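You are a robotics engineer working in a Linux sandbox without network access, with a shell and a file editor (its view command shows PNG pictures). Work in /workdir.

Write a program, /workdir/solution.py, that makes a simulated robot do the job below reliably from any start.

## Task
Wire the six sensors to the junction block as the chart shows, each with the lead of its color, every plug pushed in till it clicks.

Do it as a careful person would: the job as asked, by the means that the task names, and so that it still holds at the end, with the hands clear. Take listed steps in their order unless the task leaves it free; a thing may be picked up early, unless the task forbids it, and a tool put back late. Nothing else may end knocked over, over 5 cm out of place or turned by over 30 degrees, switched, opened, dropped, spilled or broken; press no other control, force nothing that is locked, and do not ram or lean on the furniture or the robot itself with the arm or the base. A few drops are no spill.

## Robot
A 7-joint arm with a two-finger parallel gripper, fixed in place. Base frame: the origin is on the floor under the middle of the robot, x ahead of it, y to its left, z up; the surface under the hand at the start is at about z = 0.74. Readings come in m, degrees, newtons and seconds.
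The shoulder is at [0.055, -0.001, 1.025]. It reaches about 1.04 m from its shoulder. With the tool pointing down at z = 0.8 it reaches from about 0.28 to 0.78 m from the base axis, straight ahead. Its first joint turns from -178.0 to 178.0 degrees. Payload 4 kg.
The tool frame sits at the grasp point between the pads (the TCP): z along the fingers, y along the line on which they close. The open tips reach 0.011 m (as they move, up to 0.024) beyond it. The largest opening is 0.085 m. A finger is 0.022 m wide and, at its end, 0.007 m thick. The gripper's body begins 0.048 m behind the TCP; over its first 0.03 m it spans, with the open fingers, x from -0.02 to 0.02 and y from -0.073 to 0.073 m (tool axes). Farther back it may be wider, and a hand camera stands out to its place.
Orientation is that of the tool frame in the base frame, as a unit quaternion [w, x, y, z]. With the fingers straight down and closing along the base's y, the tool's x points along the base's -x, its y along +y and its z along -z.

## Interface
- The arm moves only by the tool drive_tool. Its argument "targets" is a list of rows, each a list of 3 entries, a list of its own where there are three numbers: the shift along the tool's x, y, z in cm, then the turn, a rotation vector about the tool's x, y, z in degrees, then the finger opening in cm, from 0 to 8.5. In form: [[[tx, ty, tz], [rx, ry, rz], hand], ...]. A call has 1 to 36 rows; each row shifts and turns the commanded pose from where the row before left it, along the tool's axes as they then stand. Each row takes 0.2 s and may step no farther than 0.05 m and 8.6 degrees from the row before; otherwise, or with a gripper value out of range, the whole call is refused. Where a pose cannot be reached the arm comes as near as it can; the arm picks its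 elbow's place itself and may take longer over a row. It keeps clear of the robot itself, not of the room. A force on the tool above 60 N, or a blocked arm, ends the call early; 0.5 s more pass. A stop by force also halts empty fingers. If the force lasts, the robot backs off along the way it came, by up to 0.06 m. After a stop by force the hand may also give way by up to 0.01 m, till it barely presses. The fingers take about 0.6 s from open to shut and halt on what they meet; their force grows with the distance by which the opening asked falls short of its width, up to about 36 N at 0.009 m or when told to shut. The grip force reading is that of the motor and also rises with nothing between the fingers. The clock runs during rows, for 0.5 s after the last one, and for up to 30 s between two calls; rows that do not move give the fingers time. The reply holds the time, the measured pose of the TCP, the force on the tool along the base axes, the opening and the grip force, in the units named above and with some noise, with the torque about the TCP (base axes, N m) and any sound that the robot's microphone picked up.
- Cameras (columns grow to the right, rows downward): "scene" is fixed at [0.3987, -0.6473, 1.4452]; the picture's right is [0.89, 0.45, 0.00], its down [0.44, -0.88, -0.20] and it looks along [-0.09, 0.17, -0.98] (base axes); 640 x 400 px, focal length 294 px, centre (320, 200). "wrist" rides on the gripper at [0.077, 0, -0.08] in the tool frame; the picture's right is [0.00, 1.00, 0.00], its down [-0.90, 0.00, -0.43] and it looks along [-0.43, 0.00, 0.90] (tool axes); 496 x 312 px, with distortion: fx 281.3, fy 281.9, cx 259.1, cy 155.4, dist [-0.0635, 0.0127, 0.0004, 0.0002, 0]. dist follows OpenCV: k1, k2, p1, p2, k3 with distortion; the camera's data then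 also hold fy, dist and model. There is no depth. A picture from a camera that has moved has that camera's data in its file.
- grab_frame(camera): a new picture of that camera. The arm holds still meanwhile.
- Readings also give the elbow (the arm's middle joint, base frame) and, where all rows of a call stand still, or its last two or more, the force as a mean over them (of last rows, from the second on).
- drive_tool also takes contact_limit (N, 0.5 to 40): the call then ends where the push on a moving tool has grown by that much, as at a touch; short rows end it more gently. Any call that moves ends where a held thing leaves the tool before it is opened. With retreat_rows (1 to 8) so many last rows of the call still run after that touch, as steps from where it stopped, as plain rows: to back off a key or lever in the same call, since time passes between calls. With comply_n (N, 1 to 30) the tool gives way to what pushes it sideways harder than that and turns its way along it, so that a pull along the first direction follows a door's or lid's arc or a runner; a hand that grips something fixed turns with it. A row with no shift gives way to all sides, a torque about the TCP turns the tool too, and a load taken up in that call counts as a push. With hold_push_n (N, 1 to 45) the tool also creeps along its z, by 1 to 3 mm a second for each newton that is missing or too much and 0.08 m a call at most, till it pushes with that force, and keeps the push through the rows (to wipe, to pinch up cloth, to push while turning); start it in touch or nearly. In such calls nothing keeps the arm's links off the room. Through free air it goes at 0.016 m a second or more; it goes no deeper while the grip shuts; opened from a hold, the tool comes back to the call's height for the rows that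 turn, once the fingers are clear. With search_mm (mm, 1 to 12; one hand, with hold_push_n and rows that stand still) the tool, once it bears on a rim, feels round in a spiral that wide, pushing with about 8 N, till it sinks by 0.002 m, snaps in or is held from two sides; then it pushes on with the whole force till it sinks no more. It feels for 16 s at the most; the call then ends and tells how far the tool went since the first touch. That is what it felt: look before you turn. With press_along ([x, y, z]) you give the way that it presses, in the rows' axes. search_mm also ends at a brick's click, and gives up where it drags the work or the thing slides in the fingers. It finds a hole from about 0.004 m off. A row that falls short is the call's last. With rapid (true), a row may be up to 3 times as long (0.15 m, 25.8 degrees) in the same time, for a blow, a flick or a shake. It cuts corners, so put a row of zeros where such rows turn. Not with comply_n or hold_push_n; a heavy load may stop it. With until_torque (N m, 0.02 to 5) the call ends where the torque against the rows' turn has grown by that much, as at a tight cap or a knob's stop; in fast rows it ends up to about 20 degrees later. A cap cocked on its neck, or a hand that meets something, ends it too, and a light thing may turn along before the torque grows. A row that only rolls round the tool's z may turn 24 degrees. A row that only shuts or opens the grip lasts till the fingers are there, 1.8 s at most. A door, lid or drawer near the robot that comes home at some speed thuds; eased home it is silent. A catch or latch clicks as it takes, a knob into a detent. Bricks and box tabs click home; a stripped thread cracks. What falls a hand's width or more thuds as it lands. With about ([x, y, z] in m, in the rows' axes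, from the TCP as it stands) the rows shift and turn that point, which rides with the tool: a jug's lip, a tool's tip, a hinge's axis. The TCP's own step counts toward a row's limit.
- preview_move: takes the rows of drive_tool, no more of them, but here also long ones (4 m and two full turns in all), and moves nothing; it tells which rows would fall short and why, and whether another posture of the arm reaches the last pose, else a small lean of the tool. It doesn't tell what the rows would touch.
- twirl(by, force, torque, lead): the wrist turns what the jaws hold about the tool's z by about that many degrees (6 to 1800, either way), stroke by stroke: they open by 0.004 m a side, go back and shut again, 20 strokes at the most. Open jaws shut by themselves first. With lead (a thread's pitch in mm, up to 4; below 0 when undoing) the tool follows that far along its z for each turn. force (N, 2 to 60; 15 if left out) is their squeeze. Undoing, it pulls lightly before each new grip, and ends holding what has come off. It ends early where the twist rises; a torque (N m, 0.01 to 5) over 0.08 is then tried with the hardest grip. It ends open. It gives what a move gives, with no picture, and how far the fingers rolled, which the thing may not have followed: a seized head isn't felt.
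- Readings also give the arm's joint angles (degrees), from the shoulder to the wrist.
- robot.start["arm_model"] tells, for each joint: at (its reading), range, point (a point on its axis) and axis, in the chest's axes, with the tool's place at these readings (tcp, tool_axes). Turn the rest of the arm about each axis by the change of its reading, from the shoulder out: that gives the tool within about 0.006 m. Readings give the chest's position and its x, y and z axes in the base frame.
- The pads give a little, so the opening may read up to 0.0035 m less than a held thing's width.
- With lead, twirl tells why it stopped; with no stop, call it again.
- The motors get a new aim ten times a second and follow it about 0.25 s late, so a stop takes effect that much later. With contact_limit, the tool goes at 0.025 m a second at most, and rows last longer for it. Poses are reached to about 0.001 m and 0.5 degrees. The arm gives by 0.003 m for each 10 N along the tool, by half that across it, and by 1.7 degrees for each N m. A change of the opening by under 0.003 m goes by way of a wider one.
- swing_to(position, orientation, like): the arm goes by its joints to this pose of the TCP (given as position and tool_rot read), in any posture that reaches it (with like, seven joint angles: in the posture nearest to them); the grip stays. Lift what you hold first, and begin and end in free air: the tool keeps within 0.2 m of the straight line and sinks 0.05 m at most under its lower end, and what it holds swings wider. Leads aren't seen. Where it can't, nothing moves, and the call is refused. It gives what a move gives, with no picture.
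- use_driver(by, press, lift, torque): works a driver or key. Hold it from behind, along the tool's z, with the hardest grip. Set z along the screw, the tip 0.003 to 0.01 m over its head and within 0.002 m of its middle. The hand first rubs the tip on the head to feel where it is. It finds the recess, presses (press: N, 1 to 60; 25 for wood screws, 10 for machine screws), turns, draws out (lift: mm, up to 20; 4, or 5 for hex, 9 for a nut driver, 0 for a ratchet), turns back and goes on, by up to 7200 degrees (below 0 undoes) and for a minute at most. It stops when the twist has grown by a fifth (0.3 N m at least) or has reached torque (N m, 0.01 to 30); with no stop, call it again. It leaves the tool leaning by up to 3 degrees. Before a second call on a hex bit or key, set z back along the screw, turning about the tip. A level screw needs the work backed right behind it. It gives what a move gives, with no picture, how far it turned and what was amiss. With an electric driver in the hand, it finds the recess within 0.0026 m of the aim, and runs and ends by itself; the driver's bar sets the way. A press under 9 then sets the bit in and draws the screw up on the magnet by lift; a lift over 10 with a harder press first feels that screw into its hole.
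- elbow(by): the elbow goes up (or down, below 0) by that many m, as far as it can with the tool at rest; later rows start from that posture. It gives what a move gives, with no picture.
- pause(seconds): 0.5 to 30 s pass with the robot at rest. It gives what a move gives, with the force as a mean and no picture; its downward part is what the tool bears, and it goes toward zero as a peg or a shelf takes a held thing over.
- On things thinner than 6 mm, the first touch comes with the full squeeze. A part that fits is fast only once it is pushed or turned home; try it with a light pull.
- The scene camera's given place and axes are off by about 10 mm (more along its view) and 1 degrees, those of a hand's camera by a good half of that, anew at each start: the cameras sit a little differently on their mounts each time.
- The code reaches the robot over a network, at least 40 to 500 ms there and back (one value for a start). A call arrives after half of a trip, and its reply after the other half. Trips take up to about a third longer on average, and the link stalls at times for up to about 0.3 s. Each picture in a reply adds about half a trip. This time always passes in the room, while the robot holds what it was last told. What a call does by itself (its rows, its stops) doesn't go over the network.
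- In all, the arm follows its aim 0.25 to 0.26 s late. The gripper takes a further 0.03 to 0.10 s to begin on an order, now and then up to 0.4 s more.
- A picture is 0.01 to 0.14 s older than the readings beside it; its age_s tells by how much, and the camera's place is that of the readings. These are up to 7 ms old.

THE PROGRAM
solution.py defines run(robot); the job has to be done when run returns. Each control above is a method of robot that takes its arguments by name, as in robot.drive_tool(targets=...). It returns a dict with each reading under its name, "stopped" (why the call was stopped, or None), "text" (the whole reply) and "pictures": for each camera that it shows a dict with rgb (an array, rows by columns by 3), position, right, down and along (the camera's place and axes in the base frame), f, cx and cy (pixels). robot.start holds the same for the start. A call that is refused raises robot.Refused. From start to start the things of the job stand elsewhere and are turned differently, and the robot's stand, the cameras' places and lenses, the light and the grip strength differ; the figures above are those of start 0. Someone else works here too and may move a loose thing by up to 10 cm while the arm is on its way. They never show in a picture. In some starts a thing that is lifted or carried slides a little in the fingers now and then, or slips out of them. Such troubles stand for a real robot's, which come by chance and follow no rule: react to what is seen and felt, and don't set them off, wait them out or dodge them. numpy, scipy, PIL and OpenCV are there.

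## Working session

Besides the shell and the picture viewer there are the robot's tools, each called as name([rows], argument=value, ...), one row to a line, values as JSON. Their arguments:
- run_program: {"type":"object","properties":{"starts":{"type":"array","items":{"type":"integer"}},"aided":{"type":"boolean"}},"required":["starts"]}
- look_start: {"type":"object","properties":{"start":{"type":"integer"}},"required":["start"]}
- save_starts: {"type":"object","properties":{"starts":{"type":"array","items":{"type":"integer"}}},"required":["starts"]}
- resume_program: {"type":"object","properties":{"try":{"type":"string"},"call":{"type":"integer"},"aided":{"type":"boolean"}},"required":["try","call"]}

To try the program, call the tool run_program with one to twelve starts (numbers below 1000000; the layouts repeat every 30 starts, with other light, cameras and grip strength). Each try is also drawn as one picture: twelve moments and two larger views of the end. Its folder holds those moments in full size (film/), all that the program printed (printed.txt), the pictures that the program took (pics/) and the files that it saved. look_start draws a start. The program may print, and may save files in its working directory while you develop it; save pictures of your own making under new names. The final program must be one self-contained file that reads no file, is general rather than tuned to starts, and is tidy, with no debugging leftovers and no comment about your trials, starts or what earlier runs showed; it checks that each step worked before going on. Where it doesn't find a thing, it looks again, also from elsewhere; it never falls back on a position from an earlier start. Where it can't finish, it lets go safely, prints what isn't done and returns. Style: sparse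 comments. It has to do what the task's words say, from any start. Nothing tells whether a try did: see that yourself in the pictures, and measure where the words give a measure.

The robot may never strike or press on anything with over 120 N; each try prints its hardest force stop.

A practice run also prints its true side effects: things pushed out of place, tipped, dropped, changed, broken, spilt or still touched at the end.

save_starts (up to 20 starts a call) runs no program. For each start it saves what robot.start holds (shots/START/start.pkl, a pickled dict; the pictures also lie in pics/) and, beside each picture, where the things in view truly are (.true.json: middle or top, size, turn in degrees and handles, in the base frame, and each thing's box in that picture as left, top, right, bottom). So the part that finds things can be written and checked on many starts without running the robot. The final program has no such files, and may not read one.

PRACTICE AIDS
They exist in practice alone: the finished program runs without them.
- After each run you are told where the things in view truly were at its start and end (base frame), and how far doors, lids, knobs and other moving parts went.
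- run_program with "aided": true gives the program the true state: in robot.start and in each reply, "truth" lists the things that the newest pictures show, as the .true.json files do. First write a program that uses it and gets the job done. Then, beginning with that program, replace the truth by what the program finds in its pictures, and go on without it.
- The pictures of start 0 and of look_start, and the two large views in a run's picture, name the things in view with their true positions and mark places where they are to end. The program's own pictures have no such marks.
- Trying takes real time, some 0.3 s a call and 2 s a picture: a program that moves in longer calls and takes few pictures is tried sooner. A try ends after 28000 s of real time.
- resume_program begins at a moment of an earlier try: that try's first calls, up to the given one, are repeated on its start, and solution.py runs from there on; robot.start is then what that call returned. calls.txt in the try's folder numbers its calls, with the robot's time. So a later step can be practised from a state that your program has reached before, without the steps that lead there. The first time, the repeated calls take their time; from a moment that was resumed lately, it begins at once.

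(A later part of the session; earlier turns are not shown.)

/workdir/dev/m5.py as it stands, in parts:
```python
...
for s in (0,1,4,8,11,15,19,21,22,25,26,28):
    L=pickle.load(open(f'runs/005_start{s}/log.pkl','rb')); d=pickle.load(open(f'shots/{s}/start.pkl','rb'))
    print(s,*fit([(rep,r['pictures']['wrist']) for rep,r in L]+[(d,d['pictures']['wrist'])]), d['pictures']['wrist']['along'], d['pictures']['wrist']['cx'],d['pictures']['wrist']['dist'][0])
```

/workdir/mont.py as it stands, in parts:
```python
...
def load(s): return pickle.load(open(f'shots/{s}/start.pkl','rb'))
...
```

```bash
cd /workdir && cat dev/p3_rail.py dev/e7.py dev/show.py; head -c 5000 runs/010_start0/printed.txt
```

```text
# -------------------------------------------------------- sensors and block

TABLE_Z = 0.74
LABEL_HEIGHT = 0.072
LABEL_SIZE = (0.024, 0.018)
PITCH = 0.04
SOCKET_FROM_LABEL = (0.016, 0.032)   # in front, below
SENSORS, BLOCK = "S", "X"
RAIL = ((SENSORS, -0.15), (BLOCK, 0.15))


class Row:
    """Six sockets side by side; yaw is the way a plug goes in."""

    def __init__(self, kind, centre, yaw):
        self.kind = kind
        self.set(np.array([*centre, yaw, PITCH, *SOCKET_FROM_LABEL]))

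    def set(self, values):
        self.values = values
        self.centre, self.yaw = values[:3], values[3]
        self.inward = heading(self.yaw)
        self.along = np.cross(self.inward, UP)
        self.labels = self.centre + np.outer(np.arange(6) - 2.5, self.along) * values[4]
        self.sockets = self.labels - values[5] * self.inward - values[6] * UP


def white_and_yellow(rgb):
    image = rgb.astype(np.float32) / 255
    return image.min(2), np.maximum(np.minimum(image[..., 0], image[..., 1]) - image[..., 2], 0)


def top_pattern(rows, step):
    """Whiteness, yellowness and outline of the tops of rows (kind, place along the rail)."""
    fine = 3
    length = 2 * max(abs(place) for _, place in rows) + 0.26
    x, y, _ = np.moveaxis(grid(np.zeros(3), np.eye(3)[0], np.eye(3)[1], (length, 0.08), step), -1, 0)
    white, yellow, mask = np.zeros((3,) + x.shape)
    for dx, dy in (np.mgrid[:fine, :fine].reshape(2, -1).T - (fine - 1) / 2) * step / fine:
        for kind, place in rows:
            along, back = x + dx - place, y + dy
            side = abs(along % PITCH - PITCH / 2)
            label = (side < LABEL_SIZE[0] / 2) & (abs(back) < LABEL_SIZE[1] / 2) & (abs(along) < 3 * PITCH)
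            text = (side < 0.007) & (abs(back) < 0.006)
            if kind == SENSORS:
                top = (side < 0.0135) & (back > -0.016) & (back < 0.035) & (abs(along) < 3 * PITCH)
                yellow += 0.6 * (top & ~label & (np.hypot(side, back - 0.023) > 0.0065))
            else:
                top = (abs(along) < 0.122) & (back > -0.015) & (back < 0.027)
            white += 0.2 * top + label * np.where(text, 0.35, 0.7)
            mask += top
    return (white / fine ** 2, yellow / fine ** 2), (mask > 0.7 * fine ** 2).astype(np.float32)


def match_tops(view, rows, centre, yaws, size, step):
    """How well the rows fit the picture at best, and the rows in that place."""
    patterns, mask = top_pattern(rows, step)
    channels, unhidden = white_and_yellow(view.rgb), view.unhidden()
    best = (-1.0, None)
    for yaw in yaws:
        inward = heading(yaw)
        along = np.cross(inward, UP)
        points = grid(centre, along, inward, size, step)
        seen = (view.sample(unhidden, points) > 0.99).astype(np.float32)
        a, b, score = peak(correlate([view.sample(c, points) for c in channels], seen, patterns, mask, 0.7))
        if score > best[0]:
            best = (score, [Row(kind, centre + (step * a + place) * along + step * b * inward, yaw) for kind, place in rows])
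    return best


def rail_in(view):
    centre = view.on_level(view.centre, TABLE_Z + LABEL_HEIGHT)
    yaws = bearing(centre) + rad(np.arange(-51, 52, 3))
    return match_tops(view, RAIL, centre, yaws, (1.0, 0.8), 0.004)


def spot(view, centre, across, along, pattern, reach, step=0.0004):
    """The pixel of a flat mark that lies near centre, or None."""
    if not view.sample(view.unhidden(), grid(centre, across, along, (0.028, 0.022), 0.002)).min() > 0.99:
        return None
    x, y, _ = np.moveaxis(grid(np.zeros(3), np.eye(3)[0], np.eye(3)[1], (0.03, 0.026), step), -1, 0)
    shape, mask = pattern(x, y)
    shape = cv2.GaussianBlur(shape.astype(np.float32), (0, 0), 0.0005 / step)
    image = view.sample(white_and_yellow(view.rgb)[0], grid(centre, across, along, np.array([0.03, 0.026]) + 2 * reach, step))
    a, b, score = peak(np.nan_to_num(cv2.matchTemplate(image, shape, cv2.TM_CCOEFF_NORMED, mask=mask.astype(np.float32))))
    if score < 0.6 or max(abs(a), abs(b)) * step > reach - step:
        return None
    return view.project(centre + step * (a * across + b * along))


def label_pattern(x, y):
    outside = np.maximum(abs(x) - LABEL_SIZE[0] / 2, abs(y) - LABEL_SIZE[1] / 2)
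    return np.clip(0.5 - outside / 0.0004, 0, 1), abs(outside) < 0.0016


def ring_pattern(x, y):
    outside = abs(np.hypot(x, y) - 0.0084) - 0.0014
    return np.clip(0.5 - outside / 0.0004, 0, 1), (np.hypot(x, y) > 0.0058) & (np.hypot(x, y) < 0.0122)


def survey(views, rows):
    """Fits both rows and the camera mount's error to the labels and socket rings in the views."""
    mount = np.zeros(6)
    start = np.concatenate([mount] + [row.values for row in rows])
    leeway = np.array([0.008] * 3 + [0.015] * 3 + [1, 1, 1, 1, 0.001, 0.001, 0.001] * 2)

    def apply(x):
        for view in views:
            view.correct(x[:6])
        for row, values in zip(rows, x[6:].reshape(2, -1)):
            row.set(values)

    def misses(x, marks):
        apply(x)
        seen = [view.project((rows[r].sockets if ring else rows[r].labels)[k]) - uv for view, r, k, ring, uv in marks]
        return np.concatenate(seen + [0.2 * (x - start) / leeway])

    x = start
    for reach in (0.007, 0.004, 0.002):
        marks = []
        for view in views:
            for r, row in enumerate(rows):
                near = row
                if x is start:
                    yaws = row.yaw + rad(np.arange(-4, 5, 2))
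                    score, found = match_tops(view, [(row.kind, 0)], row.centre, yaws, (0.32, 0.14), 0.002)
                    if score < 0.65:
                        continue
                    near = found[0]
                for k in range(6):
                    if np.linalg.norm(near.labels[k] - view.position) < 0.42:
                        marks.append((view, r, k, False, spot(view, near.labels[k], near.along, near.inward, label_pattern, reach)))
                    sight = row.sockets[k] - view.position
                    if x is not start and sight @ row.inward > 1.6 * (sight @ sight):
                        marks.append((view, r, k, True, spot(view, row.sockets[k], row.along, UP, ring_pattern, reach)))
        marks = [mark for mark in marks if mark[4] is not None]
        if len(marks) < 16:
            return None
        x = least_squares(misses, x, args=(marks,), loss="cauchy", f_scale=0.5, x_scale=0.001).x
    errors = np.hypot(*misses(x, marks)[:2 * len(marks)].reshape(-1, 2).T)
    good = [mark for mark, error in zip(marks, errors) if error < 1.0]
    survey.debug = (len(marks), len(good), sum(m[3] for m in good), np.median(errors))
    if any(len({id(mark[0]) for mark in good if mark[1] == r}) < 3 for r in (0, 1)) or np.median(errors) > 0.6:
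        return None
    return x[:6]
import pickle
def run(robot):
    a = Arm(robot)
    log=[]
    yaw=rad(-45); d=heading(yaw); u=np.cross(d,UP); M=np.array([u,d,UP])
    X2=np.array([0.3146,-0.357,0.780])-0.04*u
    O=X2-0.09*u; R=tool_axes(yaw)
    def W(uu,v,z): return np.r_[(O+uu*u+v*d)[:2],0.74+z]
    def L(p): return (M@(np.array(p)-W(0,0,0)))
    def snap(tag,name,c='scene'):
        r=robot.grab_frame(camera=c); log.append((tag,c,a.reply,r))
        T=[t for t in r['truth'] if t['name']==name+' plug']
        print(tag,[(L(t['centre']).round(3).tolist(),t['yaw']+135,t['tilt']) for t in T],'F',(M@a.force).round(1))
        return T
    def pick(t,tilt=0):
        py=rad(t['yaw']+90); B=np.array([*t['centre'][:2],0.7475])-0.0035*heading(py); Rg=tool_axes(py,tilt)
        tcp=B-0.0185*Rg[:,2]+0.011*np.sin(tilt)*UP
        a.opening=0.026; a.move(tcp+0.12*UP,Rg); a.move(tcp+0.02*UP,Rg); a.settle(tcp,Rg,0.001); 
        tip=Rg.T@(B+0.033*heading(py)-a.position)
        a.grip(0); a.shift(0.06*UP); return tip
    def insert(S,tip,tilt,off,search):
        Rg=tool_axes(yaw,tilt); T=S-Rg@tip
        def say(t):
            r=a.reply
            print('  ',t,r['time_s'],(M@(a.position-T)*1000).round(1),'F',(M@a.force).round(1),{k:v for k,v in r.items() if k not in robot.start and k not in('mean force','truth') and 'joints' not in k and 'stopped in' not in k} or '',(r['stopped'] or '')[:60])
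        a.follow([(T-0.02*d+0.05*UP,Rg),(T-0.015*d,Rg)],step=0.02)
        a.settle(T-0.004*d+np.array(off)@M/1000,Rg); say('ready')
        if search:
            a.drive([],rest=3,hold_push_n=20,search_mm=6,press_along=(a.axes.T@d).tolist()); say('search')
        else:
            a.shift(0.03*d,step=0.003,contact_limit=20); say('push')
        a.drive([],rest=2); say('rest')
        a.shift(-0.02*d,step=0.002,contact_limit=-(a.force@d)+5); say('pull')
        a.drive([],rest=2); say('rest')
        a.grip(0.024); a.shift(0.08*UP)
    a.move(np.array([*a.position[:2],1.1]))
    a.swing(W(0.3,-0.05,0.3),R)
    T=sorted(snap('0','yellow'),key=lambda t:L(t['centre'])[0])
    tip=pick(T[0])
    a.follow([(W(0.33,-0.08,0.12),R),(W(0.09,-0.07,0.12),R)],step=0.02)
    insert(W(0.09,0,0.04),tip,0,(0,0,0),False)
    T=sorted(snap('1','yellow'),key=lambda t:t['centre'][2])
    tip=pick(T[0])
    a.follow([(W(0.25,-0.08,0.2),R),(W(0.09,-0.08,0.28),R)],step=0.02); snap('2','yellow')
    a.follow([(W(-0.1,-0.08,0.2),R)],step=0.02); snap('3','yellow')
    a.follow([(W(-0.25,-0.07,0.12),R)],step=0.02); snap('4','yellow')
    insert(W(-0.25,0,0.04),tip,0,(2,0,-3),True)
    T=snap('5','yellow'); snap('5','yellow','wrist')
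    T=sorted(snap('0','blue'),key=lambda t:L(t['centre'])[0])
    tip=pick(T[0],rad(15)); Rg=tool_axes(yaw,rad(15))
    a.follow([(W(-0.36,-0.1,0.12),Rg),(W(-0.13,-0.08,0.12),Rg)],step=0.02)
    insert(W(-0.13,0,0.04),tip,rad(15),(2,0,2),False)
    T=sorted(snap('6','blue'),key=lambda t:t['centre'][2])
    tip=pick(T[0])
    a.follow([(W(-0.3,-0.1,0.15),R),(W(-0.1,-0.1,0.2),R)],step=0.02); snap('7','blue')
    a.follow([(W(0.21,-0.07,0.12),R)],step=0.02); snap('8','blue')
    insert(W(0.21,0,0.04),tip,0,(-4,0,3),True)
    a.move(W(0,-0.1,0.4),tool_axes(yaw,rad(20)))
    snap('9','blue'); snap('9','blue','wrist')
    pickle.dump(log,open('log.pkl','wb'))
import pickle,sys,numpy as np,cv2
L=pickle.load(open(f'runs/{sys.argv[1]}/log.pkl','rb'))
ims=[]
for tag,c,rep,r in L:
    im=r['pictures'][c]['rgb']
    im=cv2.resize(im,(640,400),interpolation=cv2.INTER_CUBIC).copy()
    cv2.putText(im,tag,(5,20),0,0.7,(255,0,255),2); ims.append(im)
if len(sys.argv)>2: ims=[ims[int(i)] for i in sys.argv[2:]]
while len(ims)%3: ims.append(ims[0]*0)
cv2.imwrite('tmp/a.png',np.vstack([np.hstack(ims[i:i+3]) for i in range(0,len(ims),3)])[...,::-1])
0 [([0.343, 0.051, 0.007], -13.0, 90), ([0.387, 0.041, 0.007], -13.0, 90)] F [ 0.5 -0.5  0.2]
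   ready 23.6 [ 0.1 -3.6 -0.1] F [-0.4  0.8 -0.6]  
   push 25.8 [-0.   0.3  1.1] F [ 3.1 -1.  -0.5]  stopped in row 8: the force on the tool changed by as much a
   rest 26.8 [0.6 0.7 0.6] F [ 1.9 -0.8 -3.1]  
   pull 29.6 [ -0.6 -18.6   1.5] F [-0.4 -0.4  0.2]  
   rest 30.7 [ -0.6 -18.7   1.3] F [-0.1  0.1 -0.1]  
1 [([0.049, -0.041, 0.007], 41.0, 90), ([0.298, -0.004, 0.007], -31.0, 90)] F [ 0.2 -1.5  0. ]
2 [([0.089, -0.07, 0.257], 0.0, 90), ([0.304, -0.002, 0.008], 220.0, 90)] F [ 0.5 -0.2 -0.7]
3 [([-0.1, -0.07, 0.177], 0.0, 90), ([0.043, -0.032, 0.008], 241.0, 90)] F [-0.1  0.1 -0.3]
4 [([-0.249, -0.059, 0.098], 0.0, 90), ([-0.009, -0.018, 0.007], -36.0, 90)] F [-0.3 -0.3 -1.2]
   ready 59.1 [ 2.  -6.7 -3.7] F [  2.8 -13.6   0.2] {'stops so far': '1, the hardest at 64 N'} 
   search 73.8 [-3.7  3.7 -6.4] F [ 0.3 -8.3 -0.1] {'the tool went since the first touch': [0.0115, -0.0034, -0.0025], 'heard': 'snap', 'stops so far': '1, the hardest at 64 N'} stopped in row 3: it sank and bears again, or is held from t
   rest 74.8 [-3.7  3.7 -6.4] F [-0.3 -0.1 -0.1] {'stops so far': '1, the hardest at 64 N'} 
   pull 76.0 [-3.7  3.5 -6.5] F [ 0.4 -0.4 -0.2] {'stops so far': '1, the hardest at 64 N'} stopped in row 3: the force on the tool changed by as much a
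   rest 77.0 [-3.7  3.5 -6.5] F [ 0.4  0.4 -0.2] {'stops so far': '1, the hardest at 64 N'} 
5 [([-0.25, -0.019, 0.04], 0.0, 91), ([0.077, -0.149, 0.008], 276.0, 90)] F [ 0.3 -0.4 -1. ]
5 [([-0.25, -0.019, 0.04], 0.0, 91), ([0.077, -0.148, 0.008], 275.0, 90)] F [ 0.3 -0.4 -1. ]
0 [([-0.314, 0.168, 0.007], -3.0, 90), ([-0.269, 0.166, 0.007], -3.0, 90)] F [ 0.3 -0.4 -1. ]
   ready 98.3 [ 2.3 -4.3  2.5] F [-0.7  0.1 -0.4] {'stops so far': '1, the hardest at 64 N'} 
   push 100.4 [2.6 0.2 2.2] F [ 0.6 -0.8 -1.1] {'stops so far': '1, the hardest at 64 N'} stopped in row 7: the force on the tool changed by as much a
   rest 101.4 [2.1 0.1 2.7] F [ 0.  -2.3 -0.7] {'stops so far': '1, the hardest at 64 N'} 
   pull 104.2 [  2.1 -19.5   2.5] F [0.4 0.4 0.5] {'stops so far': '1, the hardest at 64 N'} 
   rest 105.1 [  2.1 -19.6   2.2] F [-0.4  0.  -0.1] {'stops so far': '1, the hardest at 64 N'} 
6 [([-0.143, -0.026, 0.008], -20.0, 90), ([-0.316, -0.022, 0.007], 49.0, 90)] F [-0.5  0.4  0.5]
7 [([-0.159, -0.065, 0.008], 276.0, 90), ([-0.101, -0.097, 0.182], 0.0, 90)] F [-0.3  0.3 -0.4]
8 [([-0.056, -0.056, 0.012], 102.0, 73), ([0.212, -0.068, 0.101], 0.0, 90)] F [ 0.8 -0.2  0.1]
   ready 129.0 [-3.8 -3.8  3. ] F [ 0.8 -1.  -0.1] {'stops so far': '1, the hardest at 64 N'} 
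   search 135.5 [-0.1 11.2  1.2] F [ 0.  -7.9  0.9] {'the tool went since the first touch': [0.0054, -0.0108, -0.0009], 'heard': 'snap', 'stops so far': '1, the hardest at 64 N'} stopped in row 3: it sank and bears again, or is held from t
   rest 136.5 [-0.  11.1  1.2] F [ 0.2 -0.9 -0.2] {'stops so far': '1, the hardest at 64 N'} 
   pull 137.8 [-0.  11.1  1.2] F [ 0.7  0.3 -0.3] {'stops so far': '1, the hardest at 64 N'} stopped in row 4: the force on the tool changed by as much a
   rest 138.8 [-0.  11.1  1.2] F [-0.2  0.3  0.4] {'stops so far': '1, the hardest at 64 N'} 
9 [([-0.135, -0.119, 0.007], 266.0, 90), ([0.21, -0.019, 0.041], -1.0, 87)] F [-0.1 -0.6  0.2]
9 [([-0.135, -0.119, 0.007], 266.0, 90), ([0.21, -0.019, 0.041], -1.0, 87)] F [-0.1 -0.6  0.2]
```

```bash
cd /workdir && sed -i 's/insert(W(0.09,0,0.04),tip,0,(0,0,0),False)/insert(W(0.09,0,0.04),tip,0,(0,0,0),True)/; s/insert(W(-0.13,0,0.04),tip,rad(15),(2,0,2),False)/insert(W(-0.13,0,0.04),tip,rad(15),(0,0,0),True)/; s/(2,0,-3),True/(0,0,0),True/; s/(-4,0,3),True/(1,0,1),True/' dev/e7.py && cat dev/p1_base.py dev/p2_view.py dev/e7.py > solution.py
```

```text
(no output)
```

run_program(starts=[0], aided=true)

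```text
start 0: the program ran to its end; ended at 141 s after 84 calls; force stops 4, the hardest at 82 N; side effects: none; picture: runs/011_start0/film.png
truly, at the start (base frame, m): yellow lead middle [0.111, -0.444, 0.743]; yellow plug middle [0.2, -0.544, 0.747], turned -148.0 degrees; yellow plug middle [0.162, -0.568, 0.747], turned -148.0 degrees; green lead middle [0.76, 0.114, 0.743]; green plug middle [0.882, 0.057, 0.747], turned -125.0 degrees; green plug middle [0.856, 0.02, 0.747], turned -125.0 degrees; orange lead middle [0.079, -0.726, 0.743]; orange plug middle [0.196, -0.791, 0.747], turned -128.0 degrees; orange plug middle [0.168, -0.826, 0.747], turned -128.0 degrees; blue lead middle [0.661, -0.066, 0.743]; blue plug middle [0.747, -0.162, 0.747], turned -138.0 degrees; blue plug middle [0.714, -0.192, 0.747], turned -138.0 degrees; red lead middle [0.714, 0.06, 0.743]; red plug middle [0.83, -0.008, 0.747], turned -130.0 degrees; red plug middle [0.801, -0.043, 0.747], turned -130.0 degrees; white lead middle [0.109, -0.542, 0.743]
truly, at the end (base frame, m): yellow lead middle [0.186, -0.303, 0.751]; yellow plug middle [0.33, -0.316, 0.781], turned -135.0 degrees; yellow plug middle [0.194, -0.475, 0.747], turned -169.0 degrees; green lead middle [0.76, 0.114, 0.743]; green plug middle [0.882, 0.057, 0.747], turned -125.0 degrees; green plug middle [0.856, 0.02, 0.747], turned -125.0 degrees; orange lead middle [0.079, -0.726, 0.743]; orange plug middle [0.196, -0.791, 0.747], turned -128.0 degrees; orange plug middle [0.168, -0.826, 0.747], turned -128.0 degrees; blue lead middle [0.32, -0.236, 0.779]; blue plug middle [0.484, -0.161, 0.781], turned -132.0 degrees; blue plug middle [0.245, -0.4, 0.781], turned -136.0 degrees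; red lead middle [0.714, 0.06, 0.743]; red plug middle [0.83, -0.008, 0.747], turned -130.0 degrees; red plug middle [0.801, -0.043, 0.747], turned -130.0 degrees; white lead middle [0.108, -0.542, 0.743]
0.3 -7.5  1. ] {'the tool went since the first touch': [0.0037, 0.0037, -0.0032], 'stops so far': '4, the hardest at 82 N'} 
   rest 74.7 [-5.7 13.  -3.2] F [ 2.8 -8.1 -0.2] {'stops so far': '4, the hardest at 82 N'} 
   pull 77.4 [-8.  -2.2  0.8] F [ 0.8 -0.   0.5] {'stops so far': '4, the hardest at 82 N'} 
   rest 78.4 [-7.7 -1.8  0.7] F [-0.2 -0.1 -0.2] {'stops so far': '4, the hardest at 82 N'} 
5 [([0.089, -0.019, 0.041], 0.0, 87), ([0.299, -0.002, 0.007], -34.0, 90)] F [-0.5 -0.2 -0.7]
5 [([0.089, -0.019, 0.041], 0.0, 87), ([0.299, -0.002, 0.007], -34.0, 90)] F [-0.5 -0.2 -0.7]
0 [([-0.314, 0.168, 0.007], -3.0, 90), ([-0.269, 0.166, 0.007], -3.0, 90)] F [-0.5 -0.2 -0.7]
   ready 99.7 [ 0.9 -3.4  0.1] F [-0.1 -0.8 -0.4] {'stops so far': '4, the hardest at 82 N'} 
   search 103.4 [ 0.4 11.6  1.6] F [-0.6 -7.3  1.5] {'the tool went since the first touch': [0.0052, -0.0051, 0.0013], 'heard': 'snap', 'stops so far': '4, the hardest at 82 N'} stopped in row 3: it sank and bears again, or is held from t
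   rest 104.4 [ 0.4 11.6  1.6] F [-0.5 -0.9 -0.2] {'stops so far': '4, the hardest at 82 N'} 
   pull 105.7 [ 0.4 11.6  1.6] F [-0.2  0.1 -0.1] {'stops so far': '4, the hardest at 82 N'} stopped in row 4: the force on the tool changed by as much a
   rest 106.7 [ 0.4 11.6  1.6] F [0.2 0.4 0.1] {'stops so far': '4, the hardest at 82 N'} 
6 [([-0.13, -0.019, 0.041], 0.0, 87), ([-0.316, -0.015, 0.008], 54.0, 90)] F [ 0.4  0.9 -1. ]
7 [([-0.13, -0.019, 0.041], 0.0, 88), ([-0.099, -0.097, 0.183], 0.0, 90)] F [ 0.6 -0.4  0.5]
8 [([-0.128, -0.019, 0.041], 3.0, 88), ([0.211, -0.065, 0.101], 0.0, 90)] F [-1.1  0.4  0.1]
   ready 128.5 [ 1.  -4.1  0.6] F [-0.5 -0.6  1. ] {'stops so far': '4, the hardest at 82 N'} 
   search 132.5 [ 0.  11.7  1.7] F [-0.5 -7.6  0.8] {'the tool went since the first touch': [0.0051, -0.0049, 0.0012], 'heard': 'snap', 'stops so far': '4, the hardest at 82 N'} stopped in row 3: it sank and bears again, or is held from t
   rest 133.4 [ 0.  11.7  1.7] F [-0.2 -0.7 -0.1] {'stops so far': '4, the hardest at 82 N'} 
   pull 134.9 [ 0.  11.7  1.7] F [ 0.4 -0.3  0.6] {'stops so far': '4, the hardest at 82 N'} stopped in row 4: the force on the tool changed by as much a
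   rest 135.8 [ 0.  11.7  1.7] F [-0.3  0.   0.3] {'stops so far': '4, the hardest at 82 N'} 
9 [([-0.128, -0.019, 0.041], 3.0, 89), ([0.21, -0.019, 0.041], -1.0, 88)] F [ 0.3 -0.4 -0.3]
9 [([-0.128, -0.019, 0.041], 3.0, 89), ([0.21, -0.019, 0.041], -1.0, 88)] F [ 0.3 -0.4 -0.3]
```

```bash
cd /workdir && head -c 2500 runs/011_start0/printed.txt; python3 dev/show.py 011_start0; cat runs/011_start0/calls.txt | sed -n 15,45p | cut -c1-220
```

```text
0 [([0.343, 0.051, 0.007], -13.0, 90), ([0.387, 0.041, 0.007], -13.0, 90)] F [ 0.5 -0.5  0.2]
   ready 23.6 [ 0.1 -3.6 -0.1] F [-0.4  0.8 -0.6]  
   search 27.1 [ 0.6 11.   1.6] F [ 0.7 -7.3  1.9] {'the tool went since the first touch': [0.0057, -0.0056, 0.001], 'heard': 'snap'} stopped in row 3: it sank and bears again, or is held from t
   rest 28.0 [ 0.6 11.   1.6] F [-0.2 -0.7 -0.1]  
   pull 29.3 [ 0.6 11.   1.7] F [ 0.2 -0.2 -0.5]  stopped in row 4: the force on the tool changed by as much a
   rest 30.3 [ 0.6 11.   1.7] F [ 0.1 -0.2  0.4]  
1 [([0.089, -0.019, 0.041], 0.0, 87), ([0.299, -0.002, 0.007], -34.0, 90)] F [0.1 0.2 1.1]
2 [([0.089, -0.019, 0.041], 0.0, 87), ([0.299, -0.002, 0.007], -34.0, 90)] F [ 0.4 -0.2 -0.5]
3 [([0.089, -0.019, 0.041], 0.0, 87), ([0.299, -0.002, 0.007], -34.0, 90)] F [-0.3  0.1 -0.1]
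4 [([0.089, -0.019, 0.041], 0.0, 87), ([0.299, -0.002, 0.007], -34.0, 90)] F [-0.8  1.1 -0.3]
   ready 55.5 [-0.1 -4.   0. ] F [-0.1  0.1 -0.8] {'stops so far': '4, the hardest at 82 N'} 
   search 73.7 [-5.7 13.  -3.2] F [-0.3 -7.5  1. ] {'the tool went since the first touch': [0.0037, 0.0037, -0.0032], 'stops so far': '4, the hardest at 82 N'} 
   rest 74.7 [-5.7 13.  -3.2] F [ 2.8 -8.1 -0.2] {'stops so far': '4, the hardest at 82 N'} 
   pull 77.4 [-8.  -2.2  0.8] F [ 0.8 -0.   0.5] {'stops so far': '4, the hardest at 82 N'} 
   rest 78.4 [-7.7 -1.8  0.7] F [-0.2 -0.1 -0.2] {'stops so far': '4, the hardest at 82 N'} 
5 [([0.089, -0.019, 0.041], 0.0, 87), ([0.299, -0.002, 0.007], -34.0, 90)] F [-0.5 -0.2 -0.7]
5 [([0.089, -0.019, 0.041], 0.0, 87), ([0.299, -0.002, 0.007], -34.0, 90)] F [-0.5 -0.2 -0.7]
0 [([-0.314, 0.168, 0.007], -3.0, 90), ([-0.269, 0.166, 0.007], -3.0, 90)] F [-0.5 -0.2 -0.7]
   ready 99.7 [ 0.9 -3.4  0.1] F [-0.1 -0.8 -0.4] {'stops so far': '4, the hardest at 82 N'} 
   search 103.4 [ 0.4 11.6  1.6] F [-0.6 -7.3  1.5] {'the tool went since the first touch': [0.0052, -0.0051, 0.0013], 'heard': 'snap', 'stops so far': '4, the hardest at 82 N'} stopped in row 3: it sank and bears again, or is held from t
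   rest 104.4 [ 0.4 11.6  1.6] F [-0.5 -0.9 -0.2] {'stops so far': '4, the hardest at 82 N'} 
   pull 105.7 [ 0.4 11.6  1.6] F [-0.2  0.1 -0.1] {'stops so far': '4, the hardest at 82 N'} stopped in row 4: the force on the tool changed by as much a
   rest 106.7 [ 0.4 11.6  1.6] F [0.2 0.4 0.1] {'stops so far': '4, the hardest at 82 N'} 
6 [([-0.13, -0.019, 0.041], 0.0, 87), ([-0.316, -0.015, 0.008], 54.0, 90)] F [ 0.4  015 30.3 s drive_tool
16 31.5 s drive_tool
17 32.8 s drive_tool
18 32.9 s grab_frame
19 34.7 s drive_tool
20 36.2 s drive_tool
21 37.5 s drive_tool
22 38.7 s drive_tool
23 40.2 s drive_tool
24 41.2 s drive_tool
25 42.4 s drive_tool
26 43.5 s drive_tool
27 47.3 s drive_tool
28 47.3 s grab_frame
29 50.2 s drive_tool
30 50.2 s grab_frame
31 52.7 s drive_tool
32 52.7 s grab_frame
33 54.5 s drive_tool
34 55.5 s drive_tool
35 73.7 s drive_tool
36 74.7 s drive_tool
37 77.4 s drive_tool
38 78.4 s drive_tool
39 79.6 s drive_tool
40 80.8 s drive_tool
41 80.9 s grab_frame
42 81.0 s grab_frame
43 81.1 s grab_frame
44 82.7 s drive_tool
45 83.9 s drive_tool
```

View /workdir/runs/011_start0/film.png

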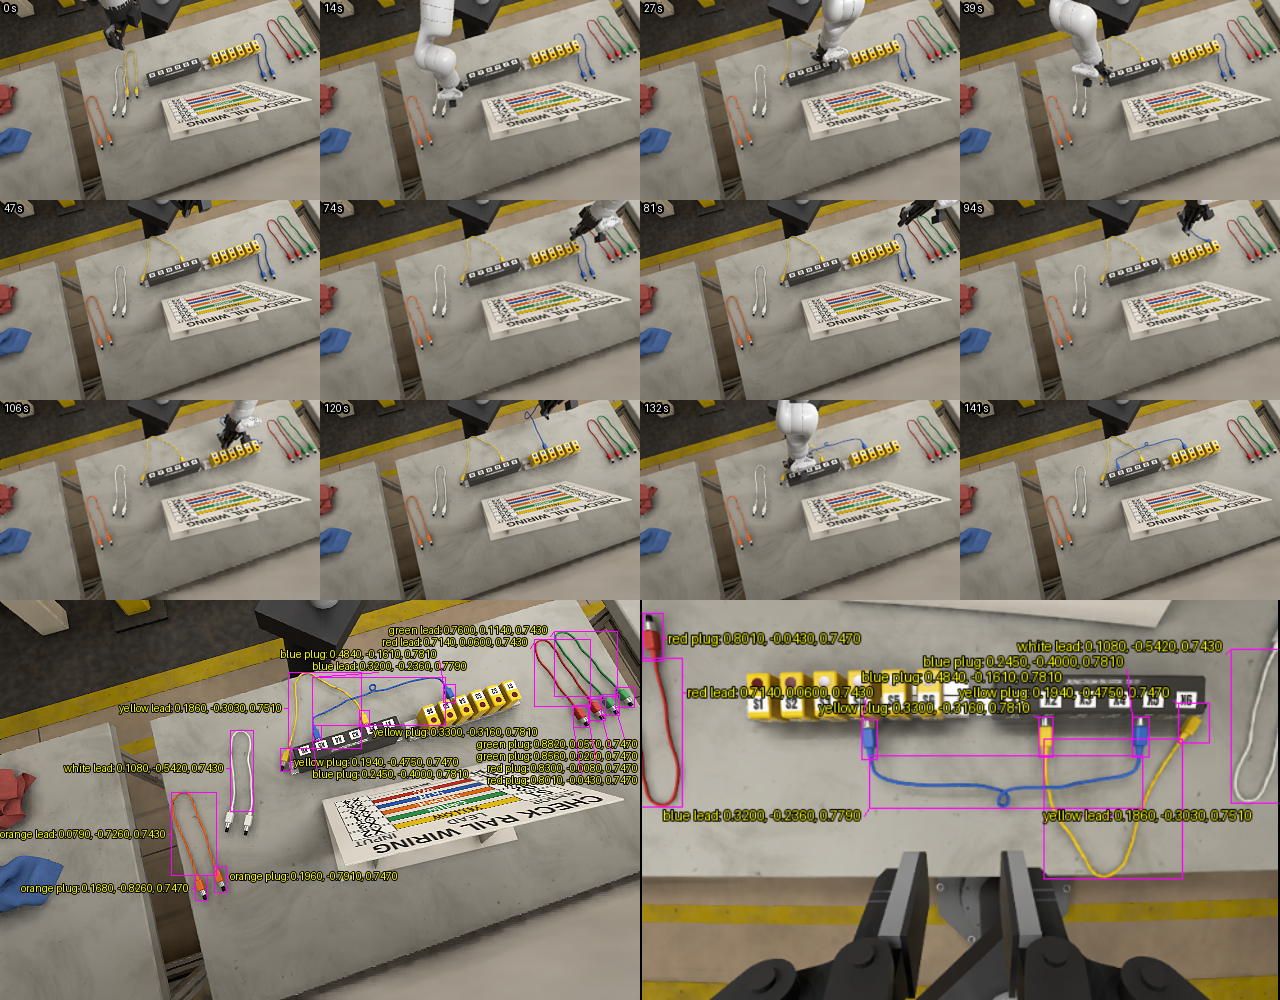

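```bash
cd /workdir && cat dev/lib0.py | head -60; ls shots/0 shots/0/pics; python3 - <<'E'
import json
t=json.load(open('shots/0/pics/000_scene.true.json'))
print(type(t)); 
T=t if isinstance(t,list) else t.get('things',t)
for x in T[:16]: print(x)
E
```

```text
import pickle
import numpy as np
import cv2
from scipy.spatial.transform import Rotation as Rot

UP = np.array([0., 0., 1.])

def unit(v):
    v = np.asarray(v, float)
    return v / np.linalg.norm(v)

def heading(a):
    return np.array([np.cos(a), np.sin(a), 0.])

def tool_axes(yaw, tilt, flip=False):
    d = heading(yaw)
    z = np.sin(tilt) * d - np.cos(tilt) * UP
    x = -np.cos(tilt) * d - np.sin(tilt) * UP
    if flip:
        x = -x
    return np.column_stack([x, np.cross(z, x), z])

def quat(R):
    q = Rot.from_matrix(R).as_quat()
    return [float(q[3]), float(q[0]), float(q[1]), float(q[2])]

class Arm:
    def __init__(self, robot):
        self.robot = robot
        self.log = []
        self.take(robot.start)
        self.sync()
        self.hand = min(8.5, self.r['width'] * 100)
    def take(self, r):
        self.r = r
        self.pos = np.array(r['position'], float)
        w, x, y, z = r['tool_rot']
        self.rot = Rot.from_quat([x, y, z, w]).as_matrix()
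        return r
    def sync(self):
        self.p, self.R = self.pos.copy(), self.rot.copy()
    def rows(self, p, R, hand, step=0.04, turn=8., p0=None, R0=None):
        p0 = self.p if p0 is None else p0
        R0 = self.R if R0 is None else R0
        rv = Rot.from_matrix(R0.T @ R).as_rotvec()
        n = max(1, int(np.ceil(max(np.linalg.norm(p - p0) / step, np.degrees(np.linalg.norm(rv)) / turn))))
        out = []
        for i in range(n):
            Ri = R0 @ Rot.from_rotvec(rv * i / n).as_matrix()
            out.append([(Ri.T @ (p - p0) / n * 100).tolist(), np.degrees(rv / n).tolist(), float(hand)])
        return out
    def move(self, p=None, R=None, hand=None, step=0.04, turn=8., rest=0, **kw):
        p = self.p if p is None else np.asarray(p, float)
        R = self.R if R is None else R
        self.hand = self.hand if hand is None else hand
        rows = self.rows(p, R, self.hand, step, turn) + [[[0, 0, 0], [0, 0, 0], float(self.hand)]] * rest
        for i in range(0, len(rows), 36):
            r = self.take(self.robot.drive_tool(targets=rows[i:i + 36], **kw))
            if r['stopped']:
                self.sync()
shots/0:
pics
start.pkl

shots/0/pics:
000_scene.json
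000_scene.png
000_scene.true.json
000_wrist.json
000_wrist.png
000_wrist.true.json
<class 'dict'>
{'name': 'yellow lead', 'centre': [0.111, -0.444, 0.743], 'corners': [[0.148, -0.545, 0.747], [0.186, -0.521, 0.747], [0.078, -0.358, 0.742], [0.051, -0.384, 0.742]], 'top_z': 0.747, 'box': [249, 100, 274, 175]}
{'name': 'yellow plug', 'centre': [0.2, -0.544, 0.747], 'size': [0.015, 0.015, 0.059], 'yaw': -148.0, 'tilt': 90, 'foot_top_z': [0.74, 0.755], 'box': [270, 173, 277, 197]}
{'name': 'yellow plug', 'centre': [0.162, -0.568, 0.747], 'size': [0.015, 0.015, 0.059], 'yaw': -148.0, 'tilt': 90, 'foot_top_z': [0.74, 0.755], 'box': [251, 175, 259, 199]}
{'name': 'green lead', 'centre': [0.76, 0.114, 0.743], 'corners': [[0.676, 0.155, 0.742], [0.833, 0.035, 0.747], [0.859, 0.072, 0.747], [0.696, 0.178, 0.742]], 'top_z': 0.747, 'box': [554, 31, 617, 96]}
{'name': 'green plug', 'centre': [0.882, 0.057, 0.747], 'size': [0.015, 0.015, 0.059], 'yaw': -125.0, 'tilt': 90, 'foot_top_z': [0.74, 0.755], 'box': [615, 87, 634, 107]}
{'name': 'green plug', 'centre': [0.856, 0.02, 0.747], 'size': [0.015, 0.015, 0.059], 'yaw': -125.0, 'tilt': 90, 'foot_top_z': [0.74, 0.755], 'box': [601, 94, 619, 115]}
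{'name': 'orange lead', 'centre': [0.079, -0.726, 0.743], 'corners': [[0.002, -0.689, 0.742], [0.147, -0.809, 0.747], [0.175, -0.773, 0.747], [0.019, -0.656, 0.742]], 'top_z': 0.747, 'box': [171, 192, 216, 275]}
{'name': 'orange plug', 'centre': [0.196, -0.791, 0.747], 'size': [0.015, 0.015, 0.059], 'yaw': -128.0, 'tilt': 90, 'foot_top_z': [0.74, 0.755], 'box': [214, 266, 226, 292]}
{'name': 'orange plug', 'centre': [0.168, -0.826, 0.747], 'size': [0.015, 0.015, 0.059], 'yaw': -128.0, 'tilt': 90, 'foot_top_z': [0.74, 0.755], 'box': [195, 275, 207, 300]}
{'name': 'blue lead', 'centre': [0.661, -0.066, 0.743], 'corners': [[0.695, -0.172, 0.747], [0.729, -0.142, 0.747], [0.629, 0.021, 0.742], [0.603, 0.004, 0.742]], 'top_z': 0.747, 'box': [508, 67, 541, 141]}
{'name': 'blue plug', 'centre': [0.747, -0.162, 0.747], 'size': [0.015, 0.015, 0.059], 'yaw': -138.0, 'tilt': 90, 'foot_top_z': [0.74, 0.755], 'box': [538, 136, 552, 159]}
{'name': 'blue plug', 'centre': [0.714, -0.192, 0.747], 'size': [0.015, 0.015, 0.059], 'yaw': -138.0, 'tilt': 90, 'foot_top_z': [0.74, 0.755], 'box': [521, 140, 534, 163]}
{'name': 'red lead', 'centre': [0.714, 0.06, 0.743], 'corners': [[0.637, 0.108, 0.742], [0.779, -0.025, 0.747], [0.808, 0.009, 0.747], [0.656, 0.131, 0.742]], 'top_z': 0.747, 'box': [534, 39, 590, 106]}
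{'name': 'red plug', 'centre': [0.83, -0.008, 0.747], 'size': [0.015, 0.015, 0.059], 'yaw': -130.0, 'tilt': 90, 'foot_top_z': [0.74, 0.755], 'box': [588, 99, 605, 120]}
{'name': 'red plug', 'centre': [0.801, -0.043, 0.747], 'size': [0.015, 0.015, 0.059], 'yaw': -130.0, 'tilt': 90, 'foot_top_z': [0.74, 0.755], 'box': [573, 105, 589, 127]}
{'name': 'white lead', 'centre': [0.109, -0.542, 0.743], 'corners': [[0.139, -0.639, 0.747], [0.182, -0.625, 0.747], [0.076, -0.457, 0.742], [0.049, -0.471, 0.742]], 'top_z': 0.747, 'box': [230, 130, 253, 211]}
```

```bash
cd /workdir && python3 - <<'E'
import cv2,numpy as np,pickle,json
# rectified top views from the scene camera, robot at the bottom
def top(s):
    st=pickle.load(open(f'shots/{s}/start.pkl','rb')); p=st['pictures']['scene']
    X,Y=np.meshgrid(np.linspace(1.0,-1.0,500),np.linspace(1.1,-0.1,300))
    P=np.stack([Y,X,np.full(X.shape,0.745)],-1)-p['position']
    z=P@np.array(p['along']); u=P@np.array(p['right'])/z*p['f']+p['cx']; v=P@np.array(p['down'])/z*p['f']+p['cy']
    im=cv2.remap(p['rgb'],u.astype('f'),v.astype('f'),cv2.INTER_CUBIC)
    cv2.putText(im,str(s),(5,20),0,0.7,(255,0,255),2)
    return im
for k,n in ((0,'a'),(1,'b')):
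    ims=[top(s) for s in range(15*k,15*k+15)]
    cv2.imwrite(f'tmp/{n}.png',np.vstack([np.hstack(ims[i:i+3]) for i in range(0,15,3)])[...,::-1])
E
```

```text
(no output)
```

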